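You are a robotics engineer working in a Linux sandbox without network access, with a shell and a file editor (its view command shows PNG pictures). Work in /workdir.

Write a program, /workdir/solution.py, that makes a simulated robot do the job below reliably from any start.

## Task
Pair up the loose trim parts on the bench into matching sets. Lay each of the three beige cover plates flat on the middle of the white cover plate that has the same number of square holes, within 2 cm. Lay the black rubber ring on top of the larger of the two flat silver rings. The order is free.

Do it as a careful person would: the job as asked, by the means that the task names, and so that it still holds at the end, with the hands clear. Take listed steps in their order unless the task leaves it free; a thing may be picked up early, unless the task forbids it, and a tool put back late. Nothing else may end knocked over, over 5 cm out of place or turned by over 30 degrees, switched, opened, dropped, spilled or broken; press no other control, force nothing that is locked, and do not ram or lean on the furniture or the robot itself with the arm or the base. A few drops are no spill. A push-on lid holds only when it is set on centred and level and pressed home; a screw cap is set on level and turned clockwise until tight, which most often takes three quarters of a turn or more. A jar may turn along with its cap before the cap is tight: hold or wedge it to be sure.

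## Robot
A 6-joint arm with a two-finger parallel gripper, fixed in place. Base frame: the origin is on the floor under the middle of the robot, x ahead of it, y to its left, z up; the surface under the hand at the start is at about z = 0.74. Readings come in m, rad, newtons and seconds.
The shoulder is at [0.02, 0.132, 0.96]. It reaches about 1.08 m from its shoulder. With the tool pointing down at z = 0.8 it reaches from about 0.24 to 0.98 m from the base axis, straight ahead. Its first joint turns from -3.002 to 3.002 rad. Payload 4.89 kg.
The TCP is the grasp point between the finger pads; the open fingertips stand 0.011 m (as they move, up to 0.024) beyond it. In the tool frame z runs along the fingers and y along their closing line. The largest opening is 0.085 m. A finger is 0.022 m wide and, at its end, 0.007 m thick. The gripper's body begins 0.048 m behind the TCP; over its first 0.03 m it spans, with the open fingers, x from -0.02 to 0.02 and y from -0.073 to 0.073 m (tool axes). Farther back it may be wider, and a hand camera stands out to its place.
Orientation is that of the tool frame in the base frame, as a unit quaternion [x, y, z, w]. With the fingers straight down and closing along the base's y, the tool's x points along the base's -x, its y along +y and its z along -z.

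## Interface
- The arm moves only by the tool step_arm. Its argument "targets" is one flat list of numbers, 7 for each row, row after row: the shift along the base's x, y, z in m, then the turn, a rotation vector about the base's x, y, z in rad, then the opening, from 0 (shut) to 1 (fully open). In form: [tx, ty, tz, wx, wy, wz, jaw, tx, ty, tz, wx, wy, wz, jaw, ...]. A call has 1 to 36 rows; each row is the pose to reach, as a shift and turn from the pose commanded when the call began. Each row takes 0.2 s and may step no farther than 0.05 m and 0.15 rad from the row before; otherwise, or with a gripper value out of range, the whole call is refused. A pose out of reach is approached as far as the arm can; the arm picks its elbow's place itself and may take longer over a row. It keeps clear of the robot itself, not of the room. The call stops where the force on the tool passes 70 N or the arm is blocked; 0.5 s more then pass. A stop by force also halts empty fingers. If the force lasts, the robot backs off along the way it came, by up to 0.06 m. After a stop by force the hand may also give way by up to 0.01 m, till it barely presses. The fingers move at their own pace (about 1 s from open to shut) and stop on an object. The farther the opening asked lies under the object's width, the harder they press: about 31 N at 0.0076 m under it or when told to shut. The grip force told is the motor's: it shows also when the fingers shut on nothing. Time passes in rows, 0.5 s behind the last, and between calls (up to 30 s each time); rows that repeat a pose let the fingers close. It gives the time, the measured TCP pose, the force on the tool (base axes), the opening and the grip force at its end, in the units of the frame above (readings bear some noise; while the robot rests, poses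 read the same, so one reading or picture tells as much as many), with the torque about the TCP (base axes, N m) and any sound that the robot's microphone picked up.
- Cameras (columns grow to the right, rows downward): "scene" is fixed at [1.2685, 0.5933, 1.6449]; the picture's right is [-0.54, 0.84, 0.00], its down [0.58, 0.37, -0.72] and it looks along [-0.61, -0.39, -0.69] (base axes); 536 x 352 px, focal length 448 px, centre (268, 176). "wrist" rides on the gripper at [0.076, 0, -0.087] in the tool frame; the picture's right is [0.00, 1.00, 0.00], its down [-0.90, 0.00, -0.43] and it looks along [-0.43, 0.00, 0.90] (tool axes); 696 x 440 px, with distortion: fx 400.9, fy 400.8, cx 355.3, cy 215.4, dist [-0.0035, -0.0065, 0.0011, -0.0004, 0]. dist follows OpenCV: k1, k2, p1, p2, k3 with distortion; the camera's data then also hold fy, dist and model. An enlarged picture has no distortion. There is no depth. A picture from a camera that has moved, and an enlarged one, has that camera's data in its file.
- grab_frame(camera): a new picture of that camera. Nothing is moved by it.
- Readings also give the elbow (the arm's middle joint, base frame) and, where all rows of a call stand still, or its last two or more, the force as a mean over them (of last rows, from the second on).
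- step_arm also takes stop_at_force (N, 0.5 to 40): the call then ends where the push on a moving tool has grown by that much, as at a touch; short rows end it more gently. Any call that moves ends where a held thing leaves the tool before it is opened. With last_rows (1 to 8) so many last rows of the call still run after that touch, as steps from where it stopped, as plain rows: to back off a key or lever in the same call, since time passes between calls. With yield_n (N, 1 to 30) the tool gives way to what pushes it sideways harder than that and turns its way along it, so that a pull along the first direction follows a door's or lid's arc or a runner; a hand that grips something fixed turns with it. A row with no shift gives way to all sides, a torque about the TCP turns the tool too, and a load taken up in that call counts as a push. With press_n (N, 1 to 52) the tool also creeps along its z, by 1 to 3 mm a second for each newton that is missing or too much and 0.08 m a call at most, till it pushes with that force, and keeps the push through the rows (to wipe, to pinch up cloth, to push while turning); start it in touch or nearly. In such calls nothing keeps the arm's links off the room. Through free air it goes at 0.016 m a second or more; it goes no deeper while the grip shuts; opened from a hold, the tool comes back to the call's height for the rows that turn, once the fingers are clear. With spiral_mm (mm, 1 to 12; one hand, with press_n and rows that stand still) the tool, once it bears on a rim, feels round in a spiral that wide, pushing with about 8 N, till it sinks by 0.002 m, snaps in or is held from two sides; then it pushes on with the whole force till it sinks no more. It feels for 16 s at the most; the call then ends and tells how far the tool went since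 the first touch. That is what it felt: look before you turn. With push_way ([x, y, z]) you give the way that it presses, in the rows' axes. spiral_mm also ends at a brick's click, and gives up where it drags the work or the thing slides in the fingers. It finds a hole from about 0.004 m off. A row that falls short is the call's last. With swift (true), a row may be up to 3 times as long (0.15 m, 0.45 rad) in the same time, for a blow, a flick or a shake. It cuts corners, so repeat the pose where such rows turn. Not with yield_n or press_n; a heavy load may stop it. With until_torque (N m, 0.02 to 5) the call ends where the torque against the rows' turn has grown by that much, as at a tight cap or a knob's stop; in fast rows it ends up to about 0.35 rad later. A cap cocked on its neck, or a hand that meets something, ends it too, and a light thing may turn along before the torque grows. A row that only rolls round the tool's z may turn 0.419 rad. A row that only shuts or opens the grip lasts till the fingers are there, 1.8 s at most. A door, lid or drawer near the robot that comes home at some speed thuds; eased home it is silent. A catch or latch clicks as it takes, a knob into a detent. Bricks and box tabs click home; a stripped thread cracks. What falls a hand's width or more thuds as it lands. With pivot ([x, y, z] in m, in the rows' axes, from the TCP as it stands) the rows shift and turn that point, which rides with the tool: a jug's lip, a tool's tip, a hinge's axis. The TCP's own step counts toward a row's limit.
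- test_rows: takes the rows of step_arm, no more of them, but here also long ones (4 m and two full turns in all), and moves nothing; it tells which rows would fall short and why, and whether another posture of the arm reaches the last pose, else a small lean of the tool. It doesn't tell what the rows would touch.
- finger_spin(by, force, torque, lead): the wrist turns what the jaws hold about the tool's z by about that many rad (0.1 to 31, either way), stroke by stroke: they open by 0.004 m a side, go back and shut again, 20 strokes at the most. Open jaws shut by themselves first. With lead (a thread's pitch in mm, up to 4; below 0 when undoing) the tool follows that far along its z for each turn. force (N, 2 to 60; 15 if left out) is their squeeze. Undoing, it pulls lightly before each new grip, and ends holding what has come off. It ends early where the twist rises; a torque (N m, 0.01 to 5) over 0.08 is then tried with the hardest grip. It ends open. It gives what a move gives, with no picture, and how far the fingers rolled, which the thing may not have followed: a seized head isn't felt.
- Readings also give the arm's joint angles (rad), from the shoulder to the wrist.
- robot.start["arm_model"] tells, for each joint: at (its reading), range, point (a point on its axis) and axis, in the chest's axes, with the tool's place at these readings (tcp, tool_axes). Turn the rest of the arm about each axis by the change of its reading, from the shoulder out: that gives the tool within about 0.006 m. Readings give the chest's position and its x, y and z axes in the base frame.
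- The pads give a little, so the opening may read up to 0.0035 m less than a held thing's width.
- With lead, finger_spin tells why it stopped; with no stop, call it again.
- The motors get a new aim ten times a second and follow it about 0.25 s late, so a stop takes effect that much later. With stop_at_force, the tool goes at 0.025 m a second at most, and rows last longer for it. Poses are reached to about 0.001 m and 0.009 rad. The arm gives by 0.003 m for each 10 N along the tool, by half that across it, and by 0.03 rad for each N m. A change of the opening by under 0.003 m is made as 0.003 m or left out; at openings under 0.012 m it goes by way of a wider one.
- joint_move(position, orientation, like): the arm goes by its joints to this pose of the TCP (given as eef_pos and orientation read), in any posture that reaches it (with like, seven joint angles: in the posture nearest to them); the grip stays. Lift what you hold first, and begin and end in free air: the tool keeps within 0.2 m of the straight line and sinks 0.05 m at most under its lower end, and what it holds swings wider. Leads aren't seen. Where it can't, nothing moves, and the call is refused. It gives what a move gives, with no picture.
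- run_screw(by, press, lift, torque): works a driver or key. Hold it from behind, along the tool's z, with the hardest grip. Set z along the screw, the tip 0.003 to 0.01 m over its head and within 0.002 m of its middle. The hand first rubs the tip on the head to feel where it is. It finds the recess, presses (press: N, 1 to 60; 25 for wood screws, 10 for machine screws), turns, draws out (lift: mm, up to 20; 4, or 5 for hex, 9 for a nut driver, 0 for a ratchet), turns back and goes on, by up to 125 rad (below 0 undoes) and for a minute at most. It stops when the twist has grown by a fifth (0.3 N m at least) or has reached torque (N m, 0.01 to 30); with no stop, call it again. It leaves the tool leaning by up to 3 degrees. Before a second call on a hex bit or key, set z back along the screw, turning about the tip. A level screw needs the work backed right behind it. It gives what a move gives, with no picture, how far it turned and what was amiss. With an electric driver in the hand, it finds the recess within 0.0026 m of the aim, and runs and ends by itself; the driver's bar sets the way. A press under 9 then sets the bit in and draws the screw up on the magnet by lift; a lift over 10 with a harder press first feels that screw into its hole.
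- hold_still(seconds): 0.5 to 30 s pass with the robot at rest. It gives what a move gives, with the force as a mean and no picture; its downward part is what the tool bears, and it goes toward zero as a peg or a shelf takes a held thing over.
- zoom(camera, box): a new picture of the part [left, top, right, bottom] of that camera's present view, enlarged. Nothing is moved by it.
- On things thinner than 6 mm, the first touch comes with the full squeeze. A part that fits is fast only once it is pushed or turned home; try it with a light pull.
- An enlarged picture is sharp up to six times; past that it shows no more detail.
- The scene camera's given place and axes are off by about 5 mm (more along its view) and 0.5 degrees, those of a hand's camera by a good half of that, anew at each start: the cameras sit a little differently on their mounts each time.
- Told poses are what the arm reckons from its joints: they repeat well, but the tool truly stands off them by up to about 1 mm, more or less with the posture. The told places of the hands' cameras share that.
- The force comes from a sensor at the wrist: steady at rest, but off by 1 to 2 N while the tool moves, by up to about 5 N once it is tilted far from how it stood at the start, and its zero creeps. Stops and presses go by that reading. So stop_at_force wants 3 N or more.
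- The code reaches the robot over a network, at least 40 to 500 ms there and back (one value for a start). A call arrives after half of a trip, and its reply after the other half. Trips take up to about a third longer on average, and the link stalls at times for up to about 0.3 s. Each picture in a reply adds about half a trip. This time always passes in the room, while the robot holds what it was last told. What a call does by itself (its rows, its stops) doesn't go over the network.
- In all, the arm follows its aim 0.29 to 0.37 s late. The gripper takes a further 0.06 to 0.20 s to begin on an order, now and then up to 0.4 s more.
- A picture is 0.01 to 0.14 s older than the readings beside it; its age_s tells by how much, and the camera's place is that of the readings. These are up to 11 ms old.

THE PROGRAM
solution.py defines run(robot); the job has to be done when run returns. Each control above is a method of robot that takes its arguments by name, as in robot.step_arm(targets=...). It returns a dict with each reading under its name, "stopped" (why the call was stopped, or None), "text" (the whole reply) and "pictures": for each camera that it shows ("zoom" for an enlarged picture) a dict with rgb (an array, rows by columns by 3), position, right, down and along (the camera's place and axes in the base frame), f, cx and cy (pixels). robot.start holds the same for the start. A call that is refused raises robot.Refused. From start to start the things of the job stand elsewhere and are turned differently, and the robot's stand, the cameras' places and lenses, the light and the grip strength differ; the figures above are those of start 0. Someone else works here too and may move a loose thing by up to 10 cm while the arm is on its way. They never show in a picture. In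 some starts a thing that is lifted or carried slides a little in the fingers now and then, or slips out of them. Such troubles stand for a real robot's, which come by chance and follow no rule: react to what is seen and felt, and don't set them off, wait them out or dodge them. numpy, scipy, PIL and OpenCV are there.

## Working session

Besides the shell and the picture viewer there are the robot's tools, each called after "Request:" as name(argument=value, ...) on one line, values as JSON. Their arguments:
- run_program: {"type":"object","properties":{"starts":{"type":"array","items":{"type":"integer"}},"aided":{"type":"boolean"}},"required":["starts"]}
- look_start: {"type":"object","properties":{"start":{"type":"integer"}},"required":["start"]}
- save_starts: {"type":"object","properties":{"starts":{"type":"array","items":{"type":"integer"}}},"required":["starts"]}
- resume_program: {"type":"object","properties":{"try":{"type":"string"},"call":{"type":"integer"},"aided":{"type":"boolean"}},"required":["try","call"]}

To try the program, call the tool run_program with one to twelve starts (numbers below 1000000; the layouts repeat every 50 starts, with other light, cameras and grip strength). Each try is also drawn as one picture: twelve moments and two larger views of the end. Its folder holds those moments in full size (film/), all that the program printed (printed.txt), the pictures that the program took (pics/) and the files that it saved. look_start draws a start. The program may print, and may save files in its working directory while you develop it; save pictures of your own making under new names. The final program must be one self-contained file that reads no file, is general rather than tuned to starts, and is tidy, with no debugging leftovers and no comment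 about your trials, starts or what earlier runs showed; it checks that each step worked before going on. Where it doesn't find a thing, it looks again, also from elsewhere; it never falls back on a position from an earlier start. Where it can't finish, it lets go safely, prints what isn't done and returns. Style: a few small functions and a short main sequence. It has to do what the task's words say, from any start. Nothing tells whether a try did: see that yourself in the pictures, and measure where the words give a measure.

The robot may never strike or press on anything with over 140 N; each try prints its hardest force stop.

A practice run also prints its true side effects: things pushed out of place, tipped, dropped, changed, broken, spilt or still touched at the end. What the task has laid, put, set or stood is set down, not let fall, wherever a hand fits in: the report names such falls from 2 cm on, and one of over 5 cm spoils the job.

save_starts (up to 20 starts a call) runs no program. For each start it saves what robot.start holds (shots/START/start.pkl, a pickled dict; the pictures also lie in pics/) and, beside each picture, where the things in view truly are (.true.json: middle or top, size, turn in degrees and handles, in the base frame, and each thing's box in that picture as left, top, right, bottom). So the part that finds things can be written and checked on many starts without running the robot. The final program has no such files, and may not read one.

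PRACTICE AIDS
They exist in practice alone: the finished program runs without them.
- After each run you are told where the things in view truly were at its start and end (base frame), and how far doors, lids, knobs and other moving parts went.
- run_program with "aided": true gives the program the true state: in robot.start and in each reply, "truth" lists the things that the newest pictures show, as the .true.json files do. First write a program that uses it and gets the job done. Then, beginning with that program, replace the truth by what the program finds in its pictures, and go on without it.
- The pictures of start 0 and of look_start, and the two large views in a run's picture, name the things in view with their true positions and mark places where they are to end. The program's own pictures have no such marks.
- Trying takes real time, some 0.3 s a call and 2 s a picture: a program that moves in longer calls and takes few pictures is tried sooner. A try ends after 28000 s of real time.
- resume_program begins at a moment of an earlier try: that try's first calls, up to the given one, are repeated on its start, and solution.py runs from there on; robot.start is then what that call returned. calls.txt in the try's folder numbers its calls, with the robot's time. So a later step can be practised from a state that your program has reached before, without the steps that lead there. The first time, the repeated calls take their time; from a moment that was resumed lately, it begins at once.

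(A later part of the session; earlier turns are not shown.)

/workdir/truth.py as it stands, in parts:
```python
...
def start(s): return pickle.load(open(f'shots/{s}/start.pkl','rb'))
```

View /tmp/m3.png

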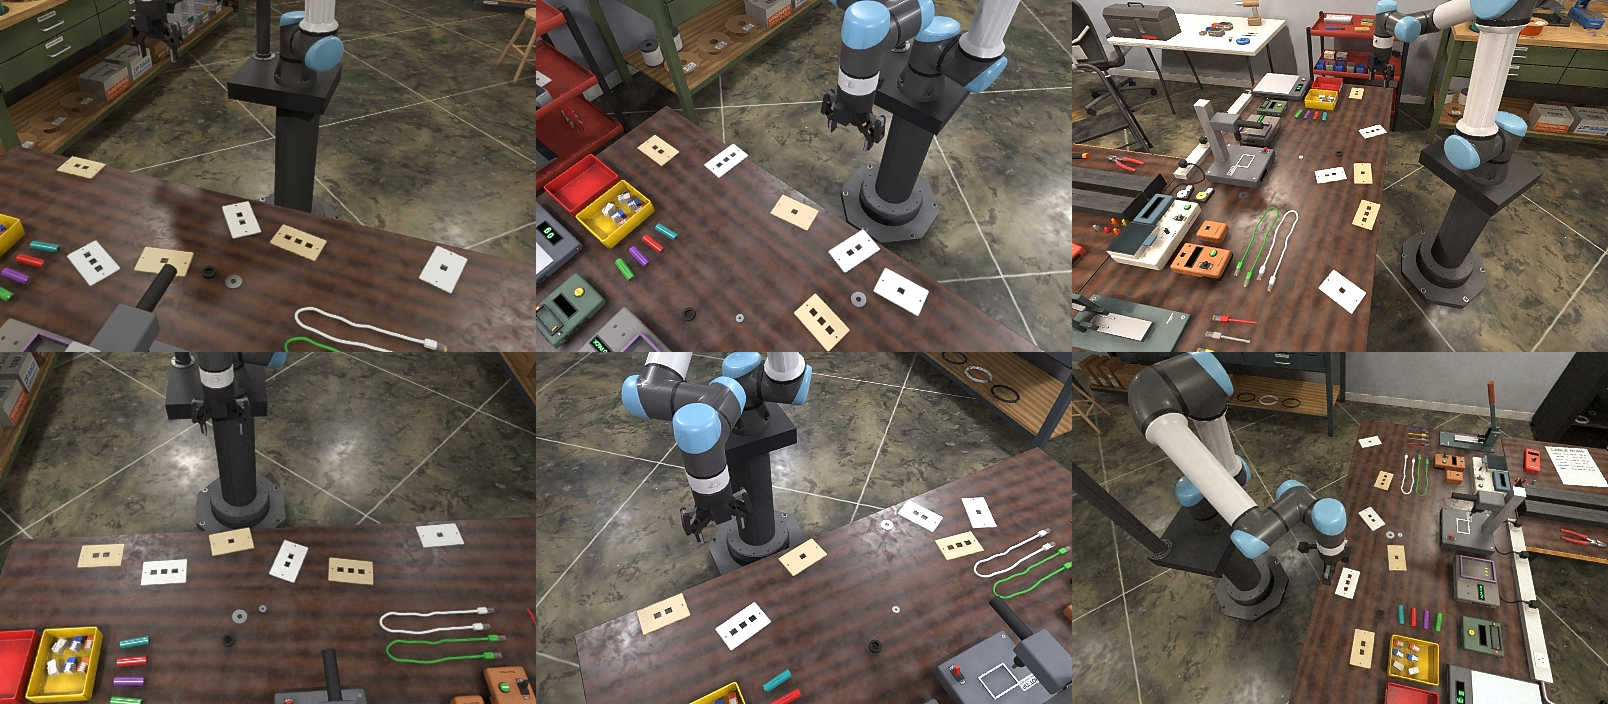

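View /tmp/m4.png

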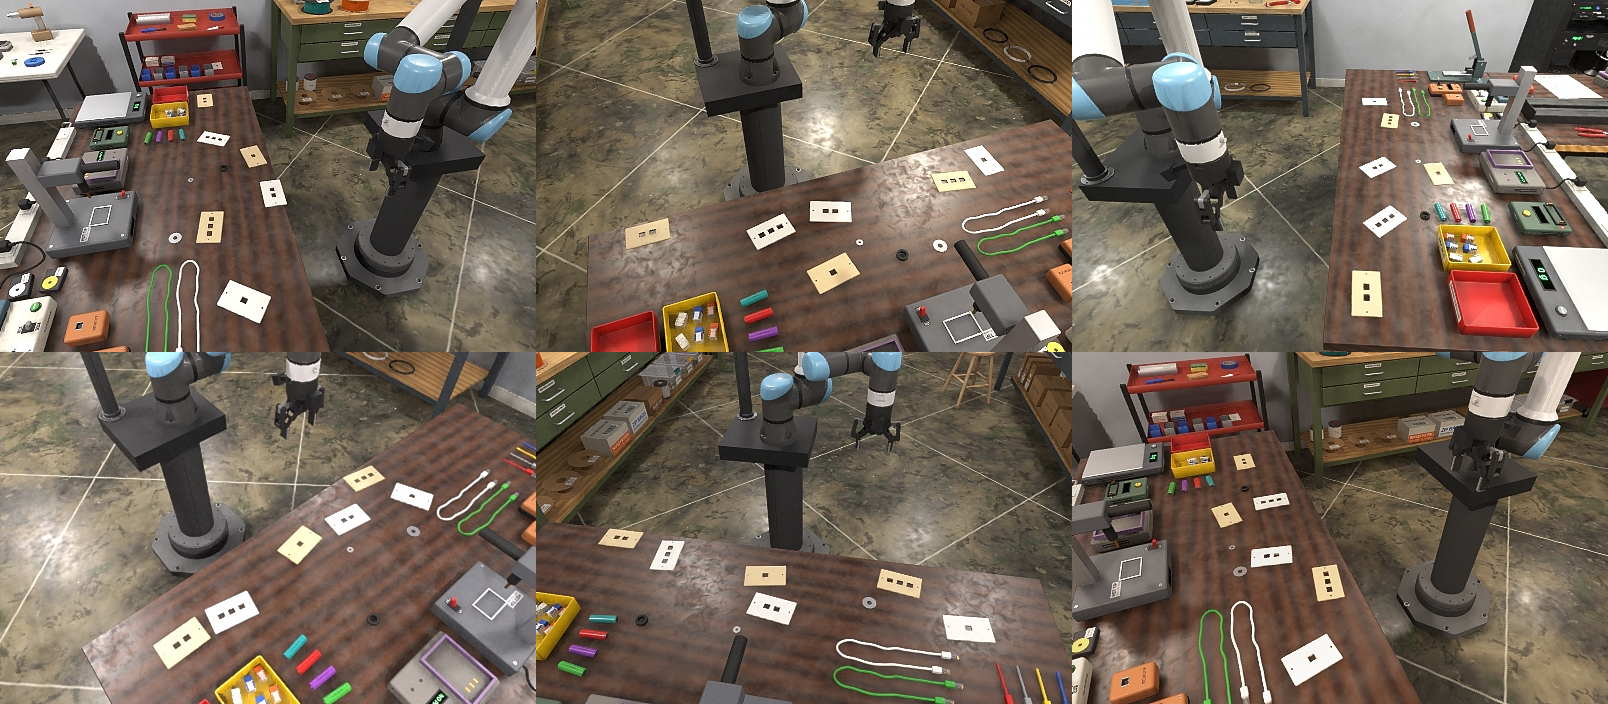

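```bash
cd /workdir; cat > solution.py <<'E'
import numpy as np, time
from scipy.spatial.transform import Rotation as Rot
def run(robot):
    st={'p':np.array(robot.start['eef_pos']),'R':Rot.from_quat(robot.start['orientation'])}
    def move(p,R,jaw,step=0.04,**k):
        d=np.array(p)-st['p']; w=(R*st['R'].inv()).as_rotvec()
        n=int(max(1,np.ceil(np.linalg.norm(d)/step),np.ceil(np.linalg.norm(w)/0.14)))
        rows=[]
        for i in range(1,n+1): rows+=list(d*i/n)+list(w*i/n)+[jaw]
        r=robot.step_arm(targets=[float(v) for v in rows],**k)
        st['p']=np.array(p,float);st['R']=R
        if r['stopped']: st['p']=np.array(r['eef_pos'])
        print('->',np.round(p,4),list(r['pictures']),repr(r['text']))
        return r
    def ori(yaw): return Rot.from_euler('z',yaw,degrees=True)*Rot.from_quat([0,1,0,0])
    r=robot.zoom(camera='scene',box=[170,170,290,290]);print(r.keys(),r['text'],{k:(v if k!='rgb' else v.shape) for k,v in r['pictures']['zoom'].items()})
    r=robot.zoom(camera='scene',box=[0,176,268,352]);print({k:(v if k!='rgb' else v.shape) for k,v in r['pictures']['zoom'].items()})
    r=move([0.72,0.27,0.94],ori(0),1)
    r=move([0.72,0.27,0.79],ori(0),1)
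    for jaw in (1,0.9,0.82,0.5,0.35,0):
        move([0.72,0.27,0.775],ori(0),jaw)
        r=robot.hold_still(seconds=1);print(r['width'])
        r=move([0.72,0.27,0.745],ori(0),jaw,step=0.002,stop_at_force=4)
    move([0.72,0.27,0.85],ori(0),1)
    r=move([0.657,0.403,0.85],ori(-100),1)
    r=robot.zoom(camera='wrist',box=[200,150,500,440])
    r=robot.test_rows(targets=[0.5,0,0,0,0,0,1]);print(r)
    r=move([0.657,0.403,0.78],ori(-100),1)
    r=move([0.657,0.403,0.7575],ori(-100),1,step=0.004,stop_at_force=5)
    r=move([0.657,0.403,0.7575],ori(-100),0.7)
    r=move([0.657,0.403,0.80],ori(-100),0.7)
    r=robot.zoom(camera='scene',box=[300,220,390,300])
    r=move([0.663,0.609,0.85],ori(-73),0.7)
    r=move([0.663,0.609,0.78],ori(-73),0.7)
    r=move([0.663,0.609,0.755],ori(-73),0.7,step=0.002,stop_at_force=4)
    r=move(st['p'],ori(-73),1)
    r=move([0.663,0.609,0.85],ori(-73),1)
    r=move([0.858,0.135,1.0],ori(0),1)
    r=move([0.858,0.135,0.86],ori(0),1)
    r=robot.zoom(camera='wrist',box=[200,150,500,440])
E
```

```text
(no output)
```

Request:
run_program(starts=[0], aided=true)

```text
start 0: the program ran to its end; ended at 60 s after 39 calls; force stops 0; side effects: none; picture: runs/003_start0/film.png
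truly, at the start (base frame, m): wall plate middle [0.646, -0.447, 0.743], turned 0.0 degrees; wall plate middle [0.687, 0.146, 0.743], turned -58.0 degrees; wall plate middle [0.647, -0.02, 0.743], turned 10.0 degrees; wall plate middle [0.663, 0.609, 0.743], turned -163.0 degrees; wall plate middle [0.657, 0.403, 0.743], turned -10.0 degrees; wall plate middle [0.869, -0.093, 0.743], turned -153.0 degrees; rubber grommet middle [0.858, 0.135, 0.745], turned 120.0 degrees; m twelve washer middle [0.755, 0.412, 0.741], turned 37.0 degrees; white test lead middle [0.851, 0.374, 0.743]; m six washer middle [0.84, 0.064, 0.741], turned -90.0 degrees; green test lead middle [0.921, 0.374, 0.743]; white lead first plug middle [0.872, 0.498, 0.746], turned 0.0 degrees
truly, at the end (base frame, m): wall plate middle [0.646, -0.447, 0.743], turned 0.0 degrees; wall plate middle [0.687, 0.146, 0.743], turned -58.0 degrees; wall plate middle [0.647, -0.02, 0.743], turned 10.0 degrees; wall plate middle [0.663, 0.609, 0.743], turned -163.0 degrees; wall plate middle [0.663, 0.61, 0.75], turned 17.0 degrees; wall plate middle [0.869, -0.093, 0.743], turned -153.0 degrees; rubber grommet middle [0.858, 0.135, 0.745], turned 120.0 degrees; m twelve washer middle [0.755, 0.412, 0.741], turned 37.0 degrees; m six washer middle [0.84, 0.064, 0.741], turned -90.0 degrees; insert press power switch middle [1.034, 0.022, 0.795], turned to -24.0 degrees (shut -24.0, open 24.0); white test lead middle [0.851, 0.374, 0.743]; insert press handle middle [1.103, 0.09, 0.957], slid to -0.0 (shut 0.0, open 0.062); green test lead middle [0.921, 0.374, 0.743]; insert press middle [1.11, 0.09, 0.885], turned -90.0 degrees; pack charger middle [1.13, -0.14, 0.77], turned -90.0 degrees
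truly, parts that move: insert press handle slides from 0 (shut) to 62 (open) mm: -0 at the start, -0 to -0 on the way, -0 at the end; insert press power switch turns from -24 (shut) to 24 (open) degrees: -24 at the start, -24 to -24 on the way, -24 at the end
2.8\neef_pos: [0.663, 0.6094, 0.7639]\norientation: [0.596, 0.803, 0.0, -0.001]\nforce: [-0.6, -0.1, 0.5]\nwrist_torque: [0.04, -0.07, 0.01]\nwidth: 0.0699\ngrip_force: 27.9\njoint angles: [0.634, 1.115, 0.0, 0.826, 1.937, 1.569, 1.909]\nelbow: [0.3631, 0.2308, 1.1471]\njoints allow a turn about the tool's z of: [1.047, -4.887]\nchest position: [0.0002, 0.0001, 0.96]\nchest axes: [[1.0, 0.0, 0.0], [0.0, 1.0, 0.0], [0.0, 0.0, 1.0]]\nstopped in row 11: the force on the tool changed by as much as was asked; the commanded pose now lies on the row's line, as far along as the tool got"
-> [0.663  0.6094 0.7639] [] "time: 53.9\neef_pos: [0.663, 0.6095, 0.7639]\norientation: [0.596, 0.803, 0.0, -0.001]\nforce: [-0.4, -0.4, 0.7]\nmean force: [-0.52, -0.02, 0.66]\nwrist_torque: [0.07, -0.07, 0.0]\nwidth: 0.0847\ngrip_force: 0.1\njoint angles: [0.634, 1.115, 0.0, 0.826, 1.937, 1.569, 1.909]\nelbow: [0.3631, 0.2308, 1.1471]\njoints allow a turn about the tool's z of: [1.047, -4.887]\nchest position: [0.0002, 0.0001, 0.96]\nchest axes: [[1.0, 0.0, 0.0], [0.0, 1.0, 0.0], [0.0, 0.0, 1.0]]"
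-> [0.663 0.609 0.85 ] [] "time: 55.1\neef_pos: [0.6629, 0.6087, 0.8499]\norientation: [0.596, 0.803, 0.0, -0.001]\nforce: [-0.2, -0.2, -0.5]\nwrist_torque: [0.04, -0.01, -0.01]\nwidth: 0.0847\ngrip_force: 0.1\njoint angles: [0.632, 1.028, 0.0, 0.766, 1.794, 1.569, 1.908]\nelbow: [0.3501, 0.2209, 1.1791]\njoints allow a turn about the tool's z of: [1.047, -4.887]\nchest position: [0.0002, 0.0001, 0.96]\nchest axes: [[1.0, 0.0, 0.0], [0.0, 1.0, 0.0], [0.0, 0.0, 1.0]]"
-> [0.858 0.135 1.   ] [] "time: 58.6\neef_pos: [0.857, 0.1338, 1.0001]\norientation: [0.0, 1.0, 0.002, 0.0]\nforce: [-0.1, 0.6, 0.3]\nwrist_torque: [-0.06, -0.01, -0.02]\nwidth: 0.0847\ngrip_force: 0.1\njoint angles: [-0.002, 0.801, 0.0, 0.805, 1.606, 1.567, -0.002]\nelbow: [0.3649, 0.007, 1.2559]\njoints allow a turn about the tool's z of: [2.967, -2.967]\nchest position: [0.0001, -0.0, 0.96]\nchest axes: [[1.0, -0.0002, 0.0001], [0.0002, 1.0, 0.0], [-0.0001, 0.0, 1.0]]"
-> [0.858 0.135 0.86 ] [] "time: 60.1\neef_pos: [0.8577, 0.134, 0.8602]\norientation: [0.001, 1.0, 0.001, 0.0]\nforce: [0.0, 0.0, 0.8]\nwrist_torque: [0.01, 0.0, -0.01]\nwidth: 0.0847\ngrip_force: 0.2\njoint angles: [0.0, 0.88, 0.0, 1.028, 1.908, 1.569, 0.0]\nelbow: [0.3871, 0.0069, 1.2311]\njoints allow a turn about the tool's z of: [2.967, -2.967]\nchest position: [0.0002, 0.0001, 0.96]\nchest axes: [[1.0, 0.0, 0.0], [0.0, 1.0, 0.0], [0.0, 0.0, 1.0]]"
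```

```bash
cd /workdir; ls runs/003_start0 runs/003_start0/pics; cut -c1-420 runs/003_start0/printed.txt | sed 's/joint angles.*chest axes//' | head -60; cat runs/003_start0/calls.txt | head -20
```

```text
runs/003_start0:
calls.txt
film
film.png
pics
printed.txt
solution.py

runs/003_start0/pics:
000_scene.json
000_scene.png
000_wrist.json
000_wrist.png
001_zoom.json
001_zoom.png
002_zoom.json
002_zoom.png
032_zoom.json
032_zoom.png
039_zoom.json
039_zoom.png
049_zoom.json
049_zoom.png
dict_keys(['stopped', 'text', '2.93 times; it has an f, cx and cy of its own', 'truth', 'pictures']) 2.93 times; it has an f, cx and cy of its own {'position': array([1.2685, 0.5933, 1.6449]), 'right': array([-0.5397,  0.8419,  0.    ]), 'down': array([ 0.5829,  0.3737, -0.7215]), 'along': array([-0.6074, -0.3894, -0.6924]), 'f': 1314.0, 'cx': 379.5, 'cy': 17.6, 'age_s': 0.121, 'rgb': (352, 536, 3)}
{'position': array([1.2685, 0.5933, 1.6449]), 'right': array([-0.5397,  0.8419,  0.    ]), 'down': array([ 0.5829,  0.3737, -0.7215]), 'along': array([-0.6074, -0.3894, -0.6924]), 'f': 895.9, 'cx': 536.0, 'cy': 0.0, 'age_s': 0.098, 'rgb': (352, 536, 3)}
-> [0.72 0.27 0.94] [] "time: 1.9\neef_pos: [0.7195, 0.2699, 0.9402]\norientation: [0.0, 1.0, 0.0, -0.001]\nforce: [-0.1, -0.1, 0.3]\nwrist_torque: [0.03, -0.03, -0.01]\nwidth: 0.0851\ngrip_force: 0.1\n: [[1.0, -0.000
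-> [0.72 0.27 0.79] [] "time: 3.4\neef_pos: [0.7206, 0.2699, 0.7898]\norientation: [0.0, 1.0, 0.0, 0.0]\nforce: [-0.3, -0.5, 0.1]\nwrist_torque: [0.08, -0.04, 0.0]\nwidth: 0.0851\ngrip_force: 0.2\n: [[1.0, 0.0, 0.0], 
-> [0.72  0.27  0.775] [] "time: 4.2\neef_pos: [0.7203, 0.2701, 0.7747]\norientation: [0.0, 1.0, 0.0, 0.0]\nforce: [-0.1, -0.7, 0.4]\nwrist_torque: [0.1, 0.0, 0.01]\nwidth: 0.0851\ngrip_force: 0.0\n: [[1.0, 0.0, 0.0]
0.0851
-> [0.72  0.27  0.745] [] "time: 9.4\neef_pos: [0.7203, 0.2699, 0.7506]\norientation: [0.0, 1.0, 0.0, 0.0]\nforce: [0.1, 0.2, 0.9]\nwrist_torque: [0.0, 0.0, 0.0]\nwidth: 0.0851\ngrip_force: 0.3\n: [[1.0, 0.0, 0.0], [0.
-> [0.72  0.27  0.775] [] "time: 10.3\neef_pos: [0.7193, 0.27, 0.7748]\norientation: [0.0, 1.0, 0.0, 0.0]\nforce: [-0.6, 0.0, -0.7]\nwrist_torque: [0.02, -0.09, -0.02]\nwidth: 0.0764\ngrip_force: 0.0\n: [[1.0, 0.0,
0.0764
-> [0.72  0.27  0.745] [] "time: 15.1\neef_pos: [0.7192, 0.27, 0.7542]\norientation: [0.0, 1.0, 0.0, 0.0]\nforce: [-0.2, -0.4, 0.8]\nwrist_torque: [0.06, -0.02, 0.0]\nwidth: 0.0764\ngrip_force: 0.1\n: [[1.0, 0.0, 0.0
-> [0.72  0.27  0.775] [] "time: 16.5\neef_pos: [0.7201, 0.2704, 0.7746]\norientation: [0.0, 1.0, 0.0, 0.0]\nforce: [-0.1, 0.2, -0.6]\nwrist_torque: [-0.01, 0.0, -0.02]\nwidth: 0.0703\ngrip_force: 0.0\n: [[1.0, 0.0,
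0.0703
-> [0.72  0.27  0.745] [] "time: 21.1\neef_pos: [0.7202, 0.2702, 0.7561]\norientation: [0.0, 1.0, 0.0, 0.0]\nforce: [0.0, 0.2, 0.8]\nwrist_torque: [-0.02, 0.01, -0.01]\nwidth: 0.0703\ngrip_force: 0.1\n: [[1.0, 0.0, 
-> [0.72  0.27  0.775] [] "time: 22.6\neef_pos: [0.7203, 0.2704, 0.7744]\norientation: [0.0, 1.0, 0.0, 0.0]\nforce: [0.1, -0.4, -0.5]\nwrist_torque: [0.06, 0.0, -0.02]\nwidth: 0.0426\ngrip_force: 0.1\n: [[1.0, 0.0, 
0.0426
-> [0.72  0.27  0.745] [] "time: 26.6\neef_pos: [0.7207, 0.2699, 0.7621]\norientation: [0.0, 1.0, 0.0, 0.0]\nforce: [0.2, -0.2, 0.2]\nwrist_torque: [0.04, 0.02, -0.01]\nwidth: 0.0426\ngrip_force: 0.0\n: [[1.0, 0.0, 
-> [0.72  0.27  0.775] [] "time: 28.0\neef_pos: [0.7194, 0.2694, 0.775]\norientation: [0.0, 1.0, 0.0, 0.0]\nforce: [-0.4, -0.3, -0.1]\nwrist_torque: [0.06, -0.06, -0.02]\nwidth: 0.0293\ngrip_force: 0.1\n: [[1.0, 0.0
0.0293
-> [0.72  0.27  0.745] [] "time: 31.9\neef_pos: [0.72, 0.27, 0.7634]\norientation: [0.0, 1.0, 0.0, 0.0]\nforce: [0.1, -0.3, 0.6]\nwrist_torque: [0.05, 0.02, 0.0]\nwidth: 0.0293\ngrip_force: 0.1\n: [[1.0, 0.0, 0.0],
-> [0.72  0.27  0.775] [] "time: 33.3\neef_pos: [0.72, 0.2699, 0.7749]\norientation: [0.0, 1.0, 0.0, -0.001]\nforce: [-0.5, -0.6, -0.3]\nwrist_torque: [0.11, -0.07, -0.01]\nwidth: 0.0\ngrip_force: 22.6\n: [[1.0, 0.0,
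0.0
-> [0.72  0.27  0.745] [] "time: 37.1\neef_pos: [0.7198, 0.27, 0.7637]\norientation: [0.0, 1.0, 0.0, -0.001]\nforce: [0.0, 0.0, 0.5]\nwrist_torque: [0.01, 0.01, 0.0]\nwidth: 0.0\ngrip_force: 22.6\n: [[1.0, 0.0, 0.0
-> [0.72 0.27 0.85] [] "time: 38.4\neef_pos: [0.7195, 0.2698, 0.8496]\norientation: [0.0, 1.0, -0.002, -0.001]\nforce: [-0.4, 0.2, -0.6]\nwrist_torque: [-0.02, -0.04, -0.01]\nwidth: 0.0733\ngrip_force: 0.0\n: [[1.0, 
-> [0.657 0.403 0.85 ] [] "time: 41.6\neef_pos: [0.6569, 0.4029, 0.85]\norientation: [0.767, 0.642, 0.0, -0.001]\nforce: [0.1, -0.7, 0.2]\nwrist_torque: [0.1, 0.02, -0.02]\nwidth: 0.0847\ngrip_force: 0.2\n: [[1.0, 0.0,
{'stopped': None, 'text': 'would fall short: row 1 (row 1: joint 3 at its end (1 is at the shoulder); short by 0.273 m and 0.0 rad; no clear posture reaches the last pose from here)', 'would fall short': 'row 1 (row 1: joint 3 at its end (1 is at the shoulder); short by 0.273 m and 0.0 rad; no clear posture reaches the last pose from here)', 'truth': [{'name': 'wall plate', 'centre': [0.646, -0.447, 0.743], 'size': [
-> [0.657 0.403 0.78 ] [] "time: 42.8\neef_pos: [0.6567, 0.4028, 0.7798]\norientation: [0.767, 0.642, -0.001, -0.002]\nforce: [0.0, -0.2, 0.5]\nwrist_torque: [0.05, 0.01, 0.0]\nwidth: 0.0847\ngrip_force: 0.0\n: [[1.
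-> [0.657  0.403  0.7575] [] "time: 44.7\neef_pos: [0.6566, 0.4028, 0.7573]\norientation: [0.767, 0.642, 0.0, -0.001]\nforce: [0.0, 0.3, 0.0]\nwrist_torque: [-0.04, 0.01, 0.0]\nwidth: 0.0847\ngrip_force: 0.2\n: [[1.
-> [0.657  0.403  0.7575] [] "time: 45.9\neef_pos: [0.6566, 0.4028, 0.7576]\norientation: [0.767, 0.642, 0.0, -0.001]\nforce: [0.1, -0.1, 0.6]\nmean force: [-0.27, 0.07, 0.29]\nwrist_torque: [-0.04, -0.03, 0.01]\nwidth: 0.0699\ngrip_force: 28.6\njoint angles: [0.405, 0.812, 0.0, 1.463, 2.272, 1.567, 2.152]\nelbow: [0.3402, 0.1279, 1.253]\njoints allow a turn about the tool's z of: [0.873, -5.061]\nchest position: [0.
-> [0.657 0.403 0.8  ] [] "time: 47.0\neef_pos: [0.6562, 0.403, 0.7999]\norientation: [0.767, 0.642, 0.0, -0.001]\nforce: [0.1, 0.0, -0.5]\nwrist_torque: [0.02, -0.01, -0.01]\nwidth: 0.0699\ngrip_force: 27.4\n: [[1
-> [0.663 0.609 0.85 ] [] "time: 48.9\neef_pos: [0.6619, 0.6089, 0.8501]\norientation: [0.595, 0.803, -0.002, 0.002]\nforce: [-0.5, -0.4, -0.2]\nwrist_torque: [0.07, -0.08, 0.0]\nwidth: 0.0699\ngrip_force: 28.1\n: [[
-> [0.663 0.609 0.78 ] [] "time: 50.0\neef_pos: [0.663, 0.6094, 0.7804]\norientation: [0.596, 0.803, -0.001, 0.001]\nforce: [0.0, -0.3, -0.1]\nwrist_torque: [0.05, 0.0, -0.01]\nwidth: 0.0699\ngrip_force: 28.2\n: [[1.0, 0
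-> [0.663 0.609 0.755] [] "time: 52.8\neef_pos: [0.663, 0.6094, 0.7639]\norientation: [0.596, 0.803, 0.0, -0.001]\nforce: [-0.6, -0.1, 0.5]\nwrist_torque: [0.04, -0.07, 0.01]\nwidth: 0.0699\ngrip_force: 27.9\n: [[1
-> [0.663  0.6094 0.7639] [] "time: 53.9\neef_pos: [0.663, 0.6095, 0.7639]\norientation: [0.596, 0.803, 0.0, -0.001]\nforce: [-0.4, -0.4, 0.7]\nmean force: [-0.52, -0.02, 0.66]\nwrist_torque: [0.07, -0.07, 0.0]\nwidth: 0.0847\ngrip_force: 0.1\njoint angles: [0.634, 1.115, 0.0, 0.826, 1.937, 1.569, 1.909]\nelbow: [0.3631, 0.2308, 1.1471]\njoints allow a turn about the tool's z of: [1.047, -4.887]\nchest position: [0.0
-> [0.663 0.609 0.85 ] [] "time: 55.1\neef_pos: [0.6629, 0.6087, 0.8499]\norientation: [0.596, 0.803, 0.0, -0.001]\nforce: [-0.2, -0.2, -0.5]\nwrist_torque: [0.04, -0.01, -0.01]\nwidth: 0.0847\ngrip_force: 0.1\n: [
-> [0.858 0.135 1.   ] [] "time: 58.6\neef_pos: [0.857, 0.1338, 1.0001]\norientation: [0.0, 1.0, 0.002, 0.0]\nforce: [-0.1, 0.6, 0.3]\nwrist_torque: [-0.06, -0.01, -0.02]\nwidth: 0.0847\ngrip_force: 0.1\n: [[1.0, -0
-> [0.858 0.135 0.86 ] [] "time: 60.1\neef_pos: [0.8577, 0.134, 0.8602]\norientation: [0.001, 1.0, 0.001, 0.0]\nforce: [0.0, 0.0, 0.8]\nwrist_torque: [0.01, 0.0, -0.01]\nwidth: 0.0847\ngrip_force: 0.2\n: [[1.0, 0.0, 0.0
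1 0.1 s zoom
2 0.2 s zoom
3 1.9 s step_arm
4 3.4 s step_arm
5 4.2 s step_arm
6 5.8 s hold_still
7 9.4 s step_arm
8 10.3 s step_arm
9 11.8 s hold_still
10 15.1 s step_arm
11 16.5 s step_arm
12 18.1 s hold_still
13 21.1 s step_arm
14 22.6 s step_arm
15 24.2 s hold_still
16 26.6 s step_arm
17 28.0 s step_arm
18 29.6 s hold_still
19 31.9 s step_arm
20 33.3 s step_arm
```

View /workdir/runs/003_start0/film.png

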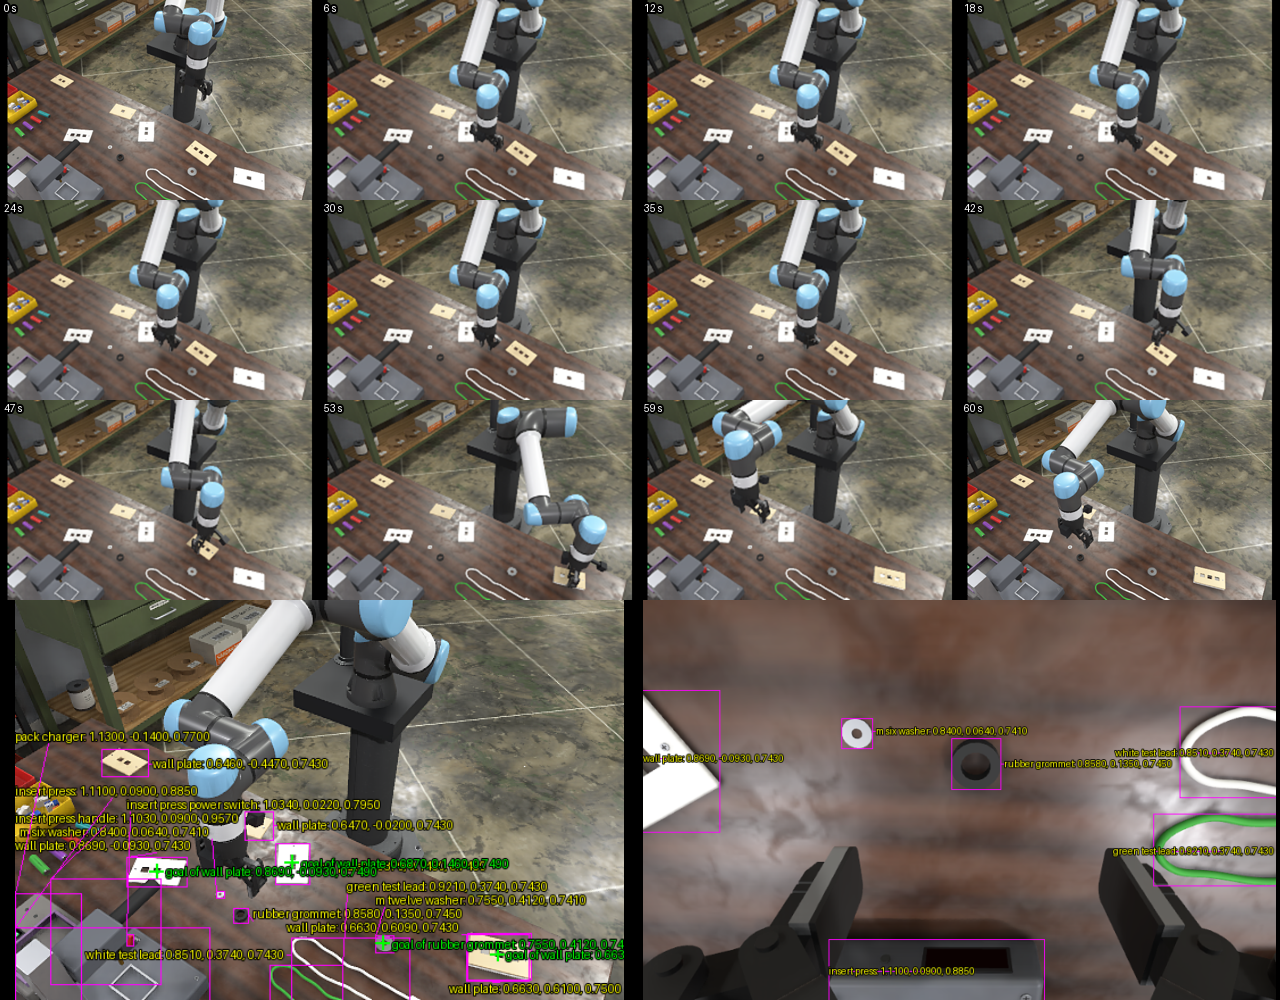

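```bash
cd /workdir; python3 -c "
from PIL import Image
import glob
fs=sorted(glob.glob('runs/003_start0/pics/*zoom.png'))
W=Image.new('RGB',(696*2,352*2+440+100))
pos=[(0,0),(540,0),(0,352),(700,352),(700,704)]
for f,p in zip(fs,pos): W.paste(Image.open(f),p);print(f,Image.open(f).size)
W.save('/tmp/a.png')
"; grep -o "'truth': .*" runs/003_start0/printed.txt | head -1 | cut -c1-3000; cat runs/003_start0/pics/032_zoom.json; ls runs/003_start0/film
```

```text
runs/003_start0/pics/001_zoom.png (536, 352)
runs/003_start0/pics/002_zoom.png (536, 352)
runs/003_start0/pics/032_zoom.png (696, 441)
runs/003_start0/pics/039_zoom.png (536, 352)
runs/003_start0/pics/049_zoom.png (696, 441)
'truth': [{'name': 'wall plate', 'centre': [0.646, -0.447, 0.743], 'size': [0.07, 0.114, 0.007], 'yaw': 0.0, 'tilt': 0, 'foot_top_z': [0.74, 0.746]}, {'name': 'wall plate', 'centre': [0.687, 0.146, 0.743], 'size': [0.07, 0.114, 0.007], 'yaw': -58.0, 'tilt': 0, 'foot_top_z': [0.74, 0.746]}, {'name': 'wall plate', 'centre': [0.647, -0.02, 0.743], 'size': [0.07, 0.114, 0.007], 'yaw': 10.0, 'tilt': 0, 'foot_top_z': [0.74, 0.746]}, {'name': 'wall plate', 'centre': [0.663, 0.609, 0.743], 'size': [0.07, 0.114, 0.007], 'yaw': -163.0, 'tilt': 0, 'foot_top_z': [0.74, 0.746]}, {'name': 'wall plate', 'centre': [0.657, 0.403, 0.743], 'size': [0.07, 0.114, 0.007], 'yaw': -10.0, 'tilt': 0, 'foot_top_z': [0.74, 0.746]}, {'name': 'wall plate', 'centre': [0.869, -0.093, 0.743], 'size': [0.07, 0.114, 0.007], 'yaw': -153.0, 'tilt': 0, 'foot_top_z': [0.74, 0.746]}, {'name': 'rubber grommet', 'centre': [0.858, 0.135, 0.745], 'size': [0.03, 0.03, 0.009], 'yaw': 120.0, 'tilt': 0, 'foot_top_z': [0.74, 0.749]}, {'name': 'm twelve washer', 'centre': [0.755, 0.412, 0.741], 'size': [0.036, 0.036, 0.003], 'yaw': 37.0, 'tilt':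 0, 'foot_top_z': [0.74, 0.743]}, {'name': 'white test lead', 'centre': [0.851, 0.374, 0.743], 'corners': [[0.861, 0.267, 0.743], [0.872, 0.478, 0.746], [0.832, 0.503, 0.746], [0.84, 0.264, 0.743]], 'top_z': 0.746}, {'name': 'white lead first plug', 'centre': [0.872, 0.498, 0.746], 'size': [0.014, 0.012, 0.04], 'yaw': 0.0, 'tilt': 90, 'foot_top_z': [0.74, 0.752]}, {'name': 'green test lead', 'centre': [0.921, 0.374, 0.743], 'corners': [[0.931, 0.267, 0.743], [0.942, 0.478, 0.746], [0.902, 0.503, 0.746], [0.91, 0.264, 0.743]], 'top_z': 0.746}, {'name': 'm six washer', 'centre': [0.84, 0.064, 0.741], 'size': [0.018, 0.018, 0.002], 'yaw': -90.0, 'tilt': 0, 'foot_top_z': [0.74, 0.742]}], 'pictures': {}}
{"position": [0.6704, 0.4774, 0.9362], "right": [0.9843, -0.1766, -0.0024], "down": [-0.1584, -0.889, 0.4296], "along": [-0.0781, -0.4224, -0.903], "f": 608.2, "cx": 355.8, "cy": 99.4, "age_s": 0.121}00_0s.png
01_6s.png
02_12s.png
03_18s.png
04_24s.png
05_30s.png
06_35s.png
07_42s.png
08_47s.png
09_53s.png
10_59s.png
11_60s.png
```

View /tmp/a.png

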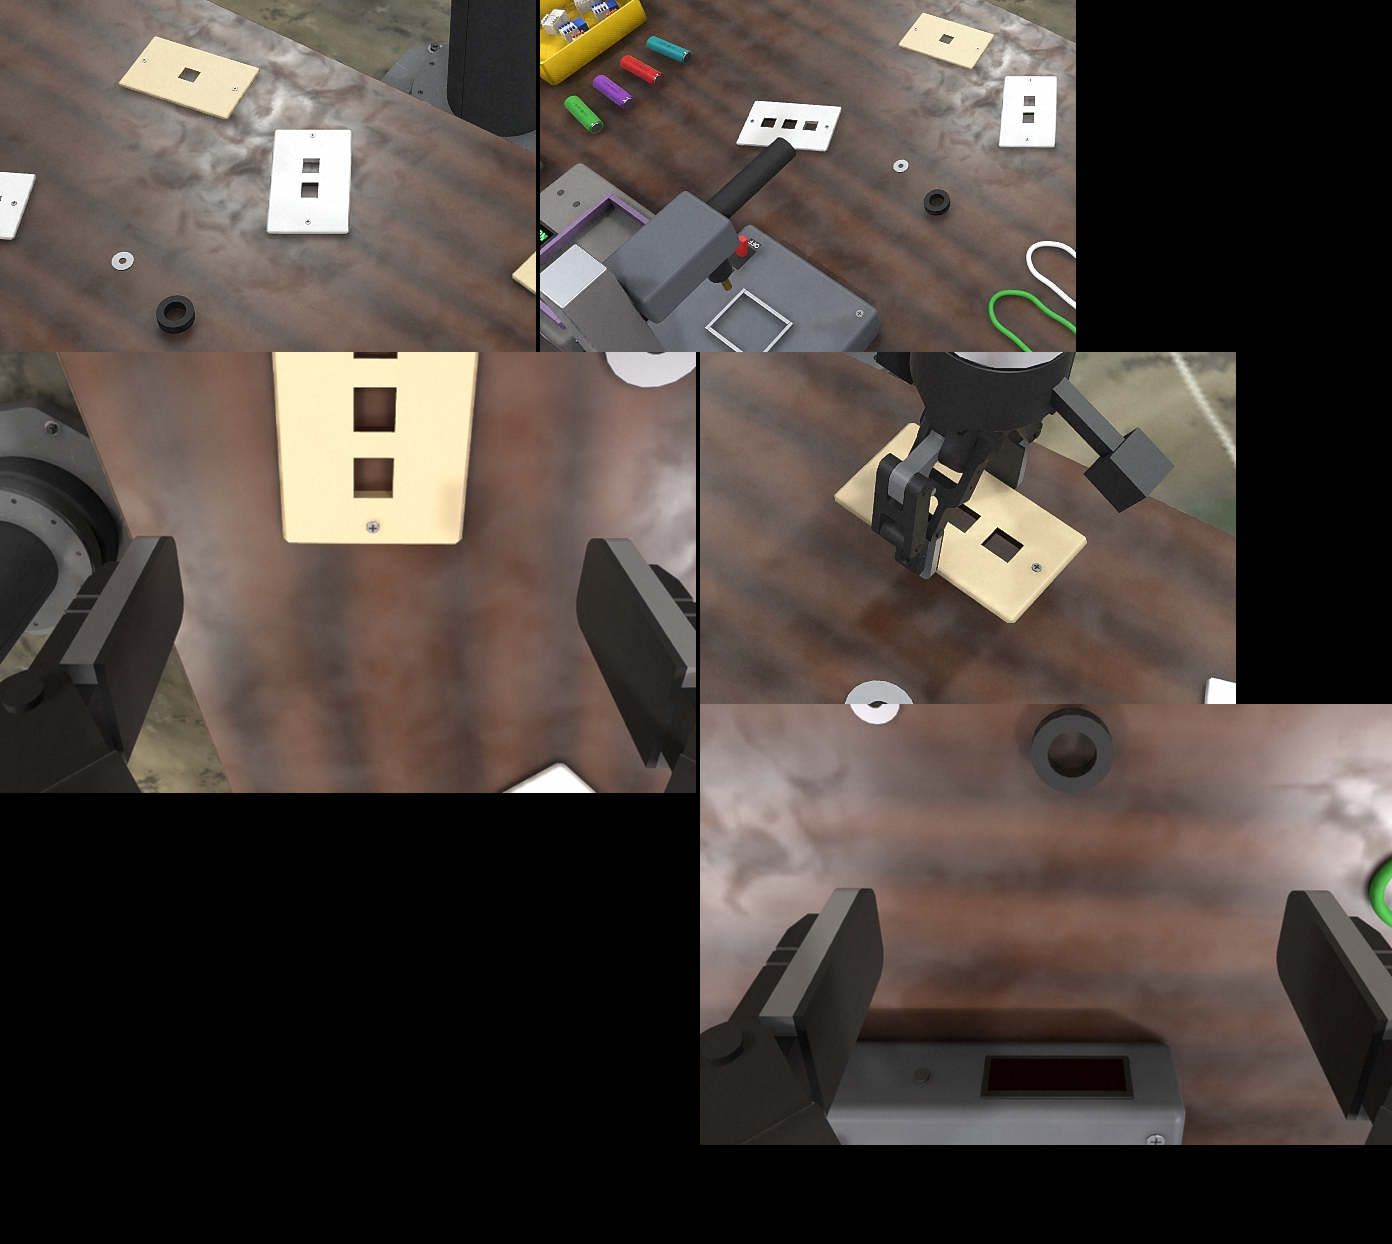

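```bash
cd /workdir; cat > solution.py <<'E'
import numpy as np, time, pickle
from scipy.spatial.transform import Rotation as Rot
def run(robot):
    st={'p':np.array(robot.start['eef_pos']),'R':Rot.from_quat(robot.start['orientation'])}
    def move(p,R,jaw,step=0.04,**k):
        d=np.array(p)-st['p']; w=(R*st['R'].inv()).as_rotvec()
        n=int(max(1,np.ceil(np.linalg.norm(d)/step),np.ceil(np.linalg.norm(w)/0.14)))
        rows=[]
        for i in range(1,n+1): rows+=list(d*i/n)+list(w*i/n)+[jaw]
        r=robot.step_arm(targets=[float(v) for v in rows],**k)
        st['p']=np.array(p,float);st['R']=R
        if r['stopped']: st['p']=np.array(r['eef_pos']);print(r['stopped'])
        return r
    def ori(yaw): return Rot.from_euler('z',yaw)*Rot.from_quat([0,1,0,0])
    P=np.array([t['centre'][:2] for t in robot.start['truth'] if t['name']=='wall plate'])
    c=P.mean(0); u=np.linalg.svd(P-c)[2][0]
    n=np.array([u[1],-u[0]]); n*=np.sign(n@c); u=np.array([-n[1],n[0]])
    s=(P-c)@u
    out=[]
    move([*st['p'][:2],1.13],st['R'],1)
    ss=np.linspace(s.min(),s.max(),5)
    if np.linalg.norm(c+ss[0]*u-st['p'][:2])>np.linalg.norm(c+ss[-1]*u-st['p'][:2]): ss=ss[::-1]
    for si in ss:
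        q=c+si*u-0.06*n
        v=q-[0.06,0];r=np.linalg.norm(v)
        q=[0.06,0]+v/r*np.clip(r,0.42,0.78)
        m=move([*q,1.13],ori(np.arctan2(n[1],n[0])),1)
        g=robot.grab_frame(camera='wrist')
        out.append(dict(pic=g['pictures']['wrist'],truth=g['truth'],pos=m['eef_pos'],quat=m['orientation']))
    pickle.dump(out,open('survey.pkl','wb'))
E
```

```text
(no output)
```

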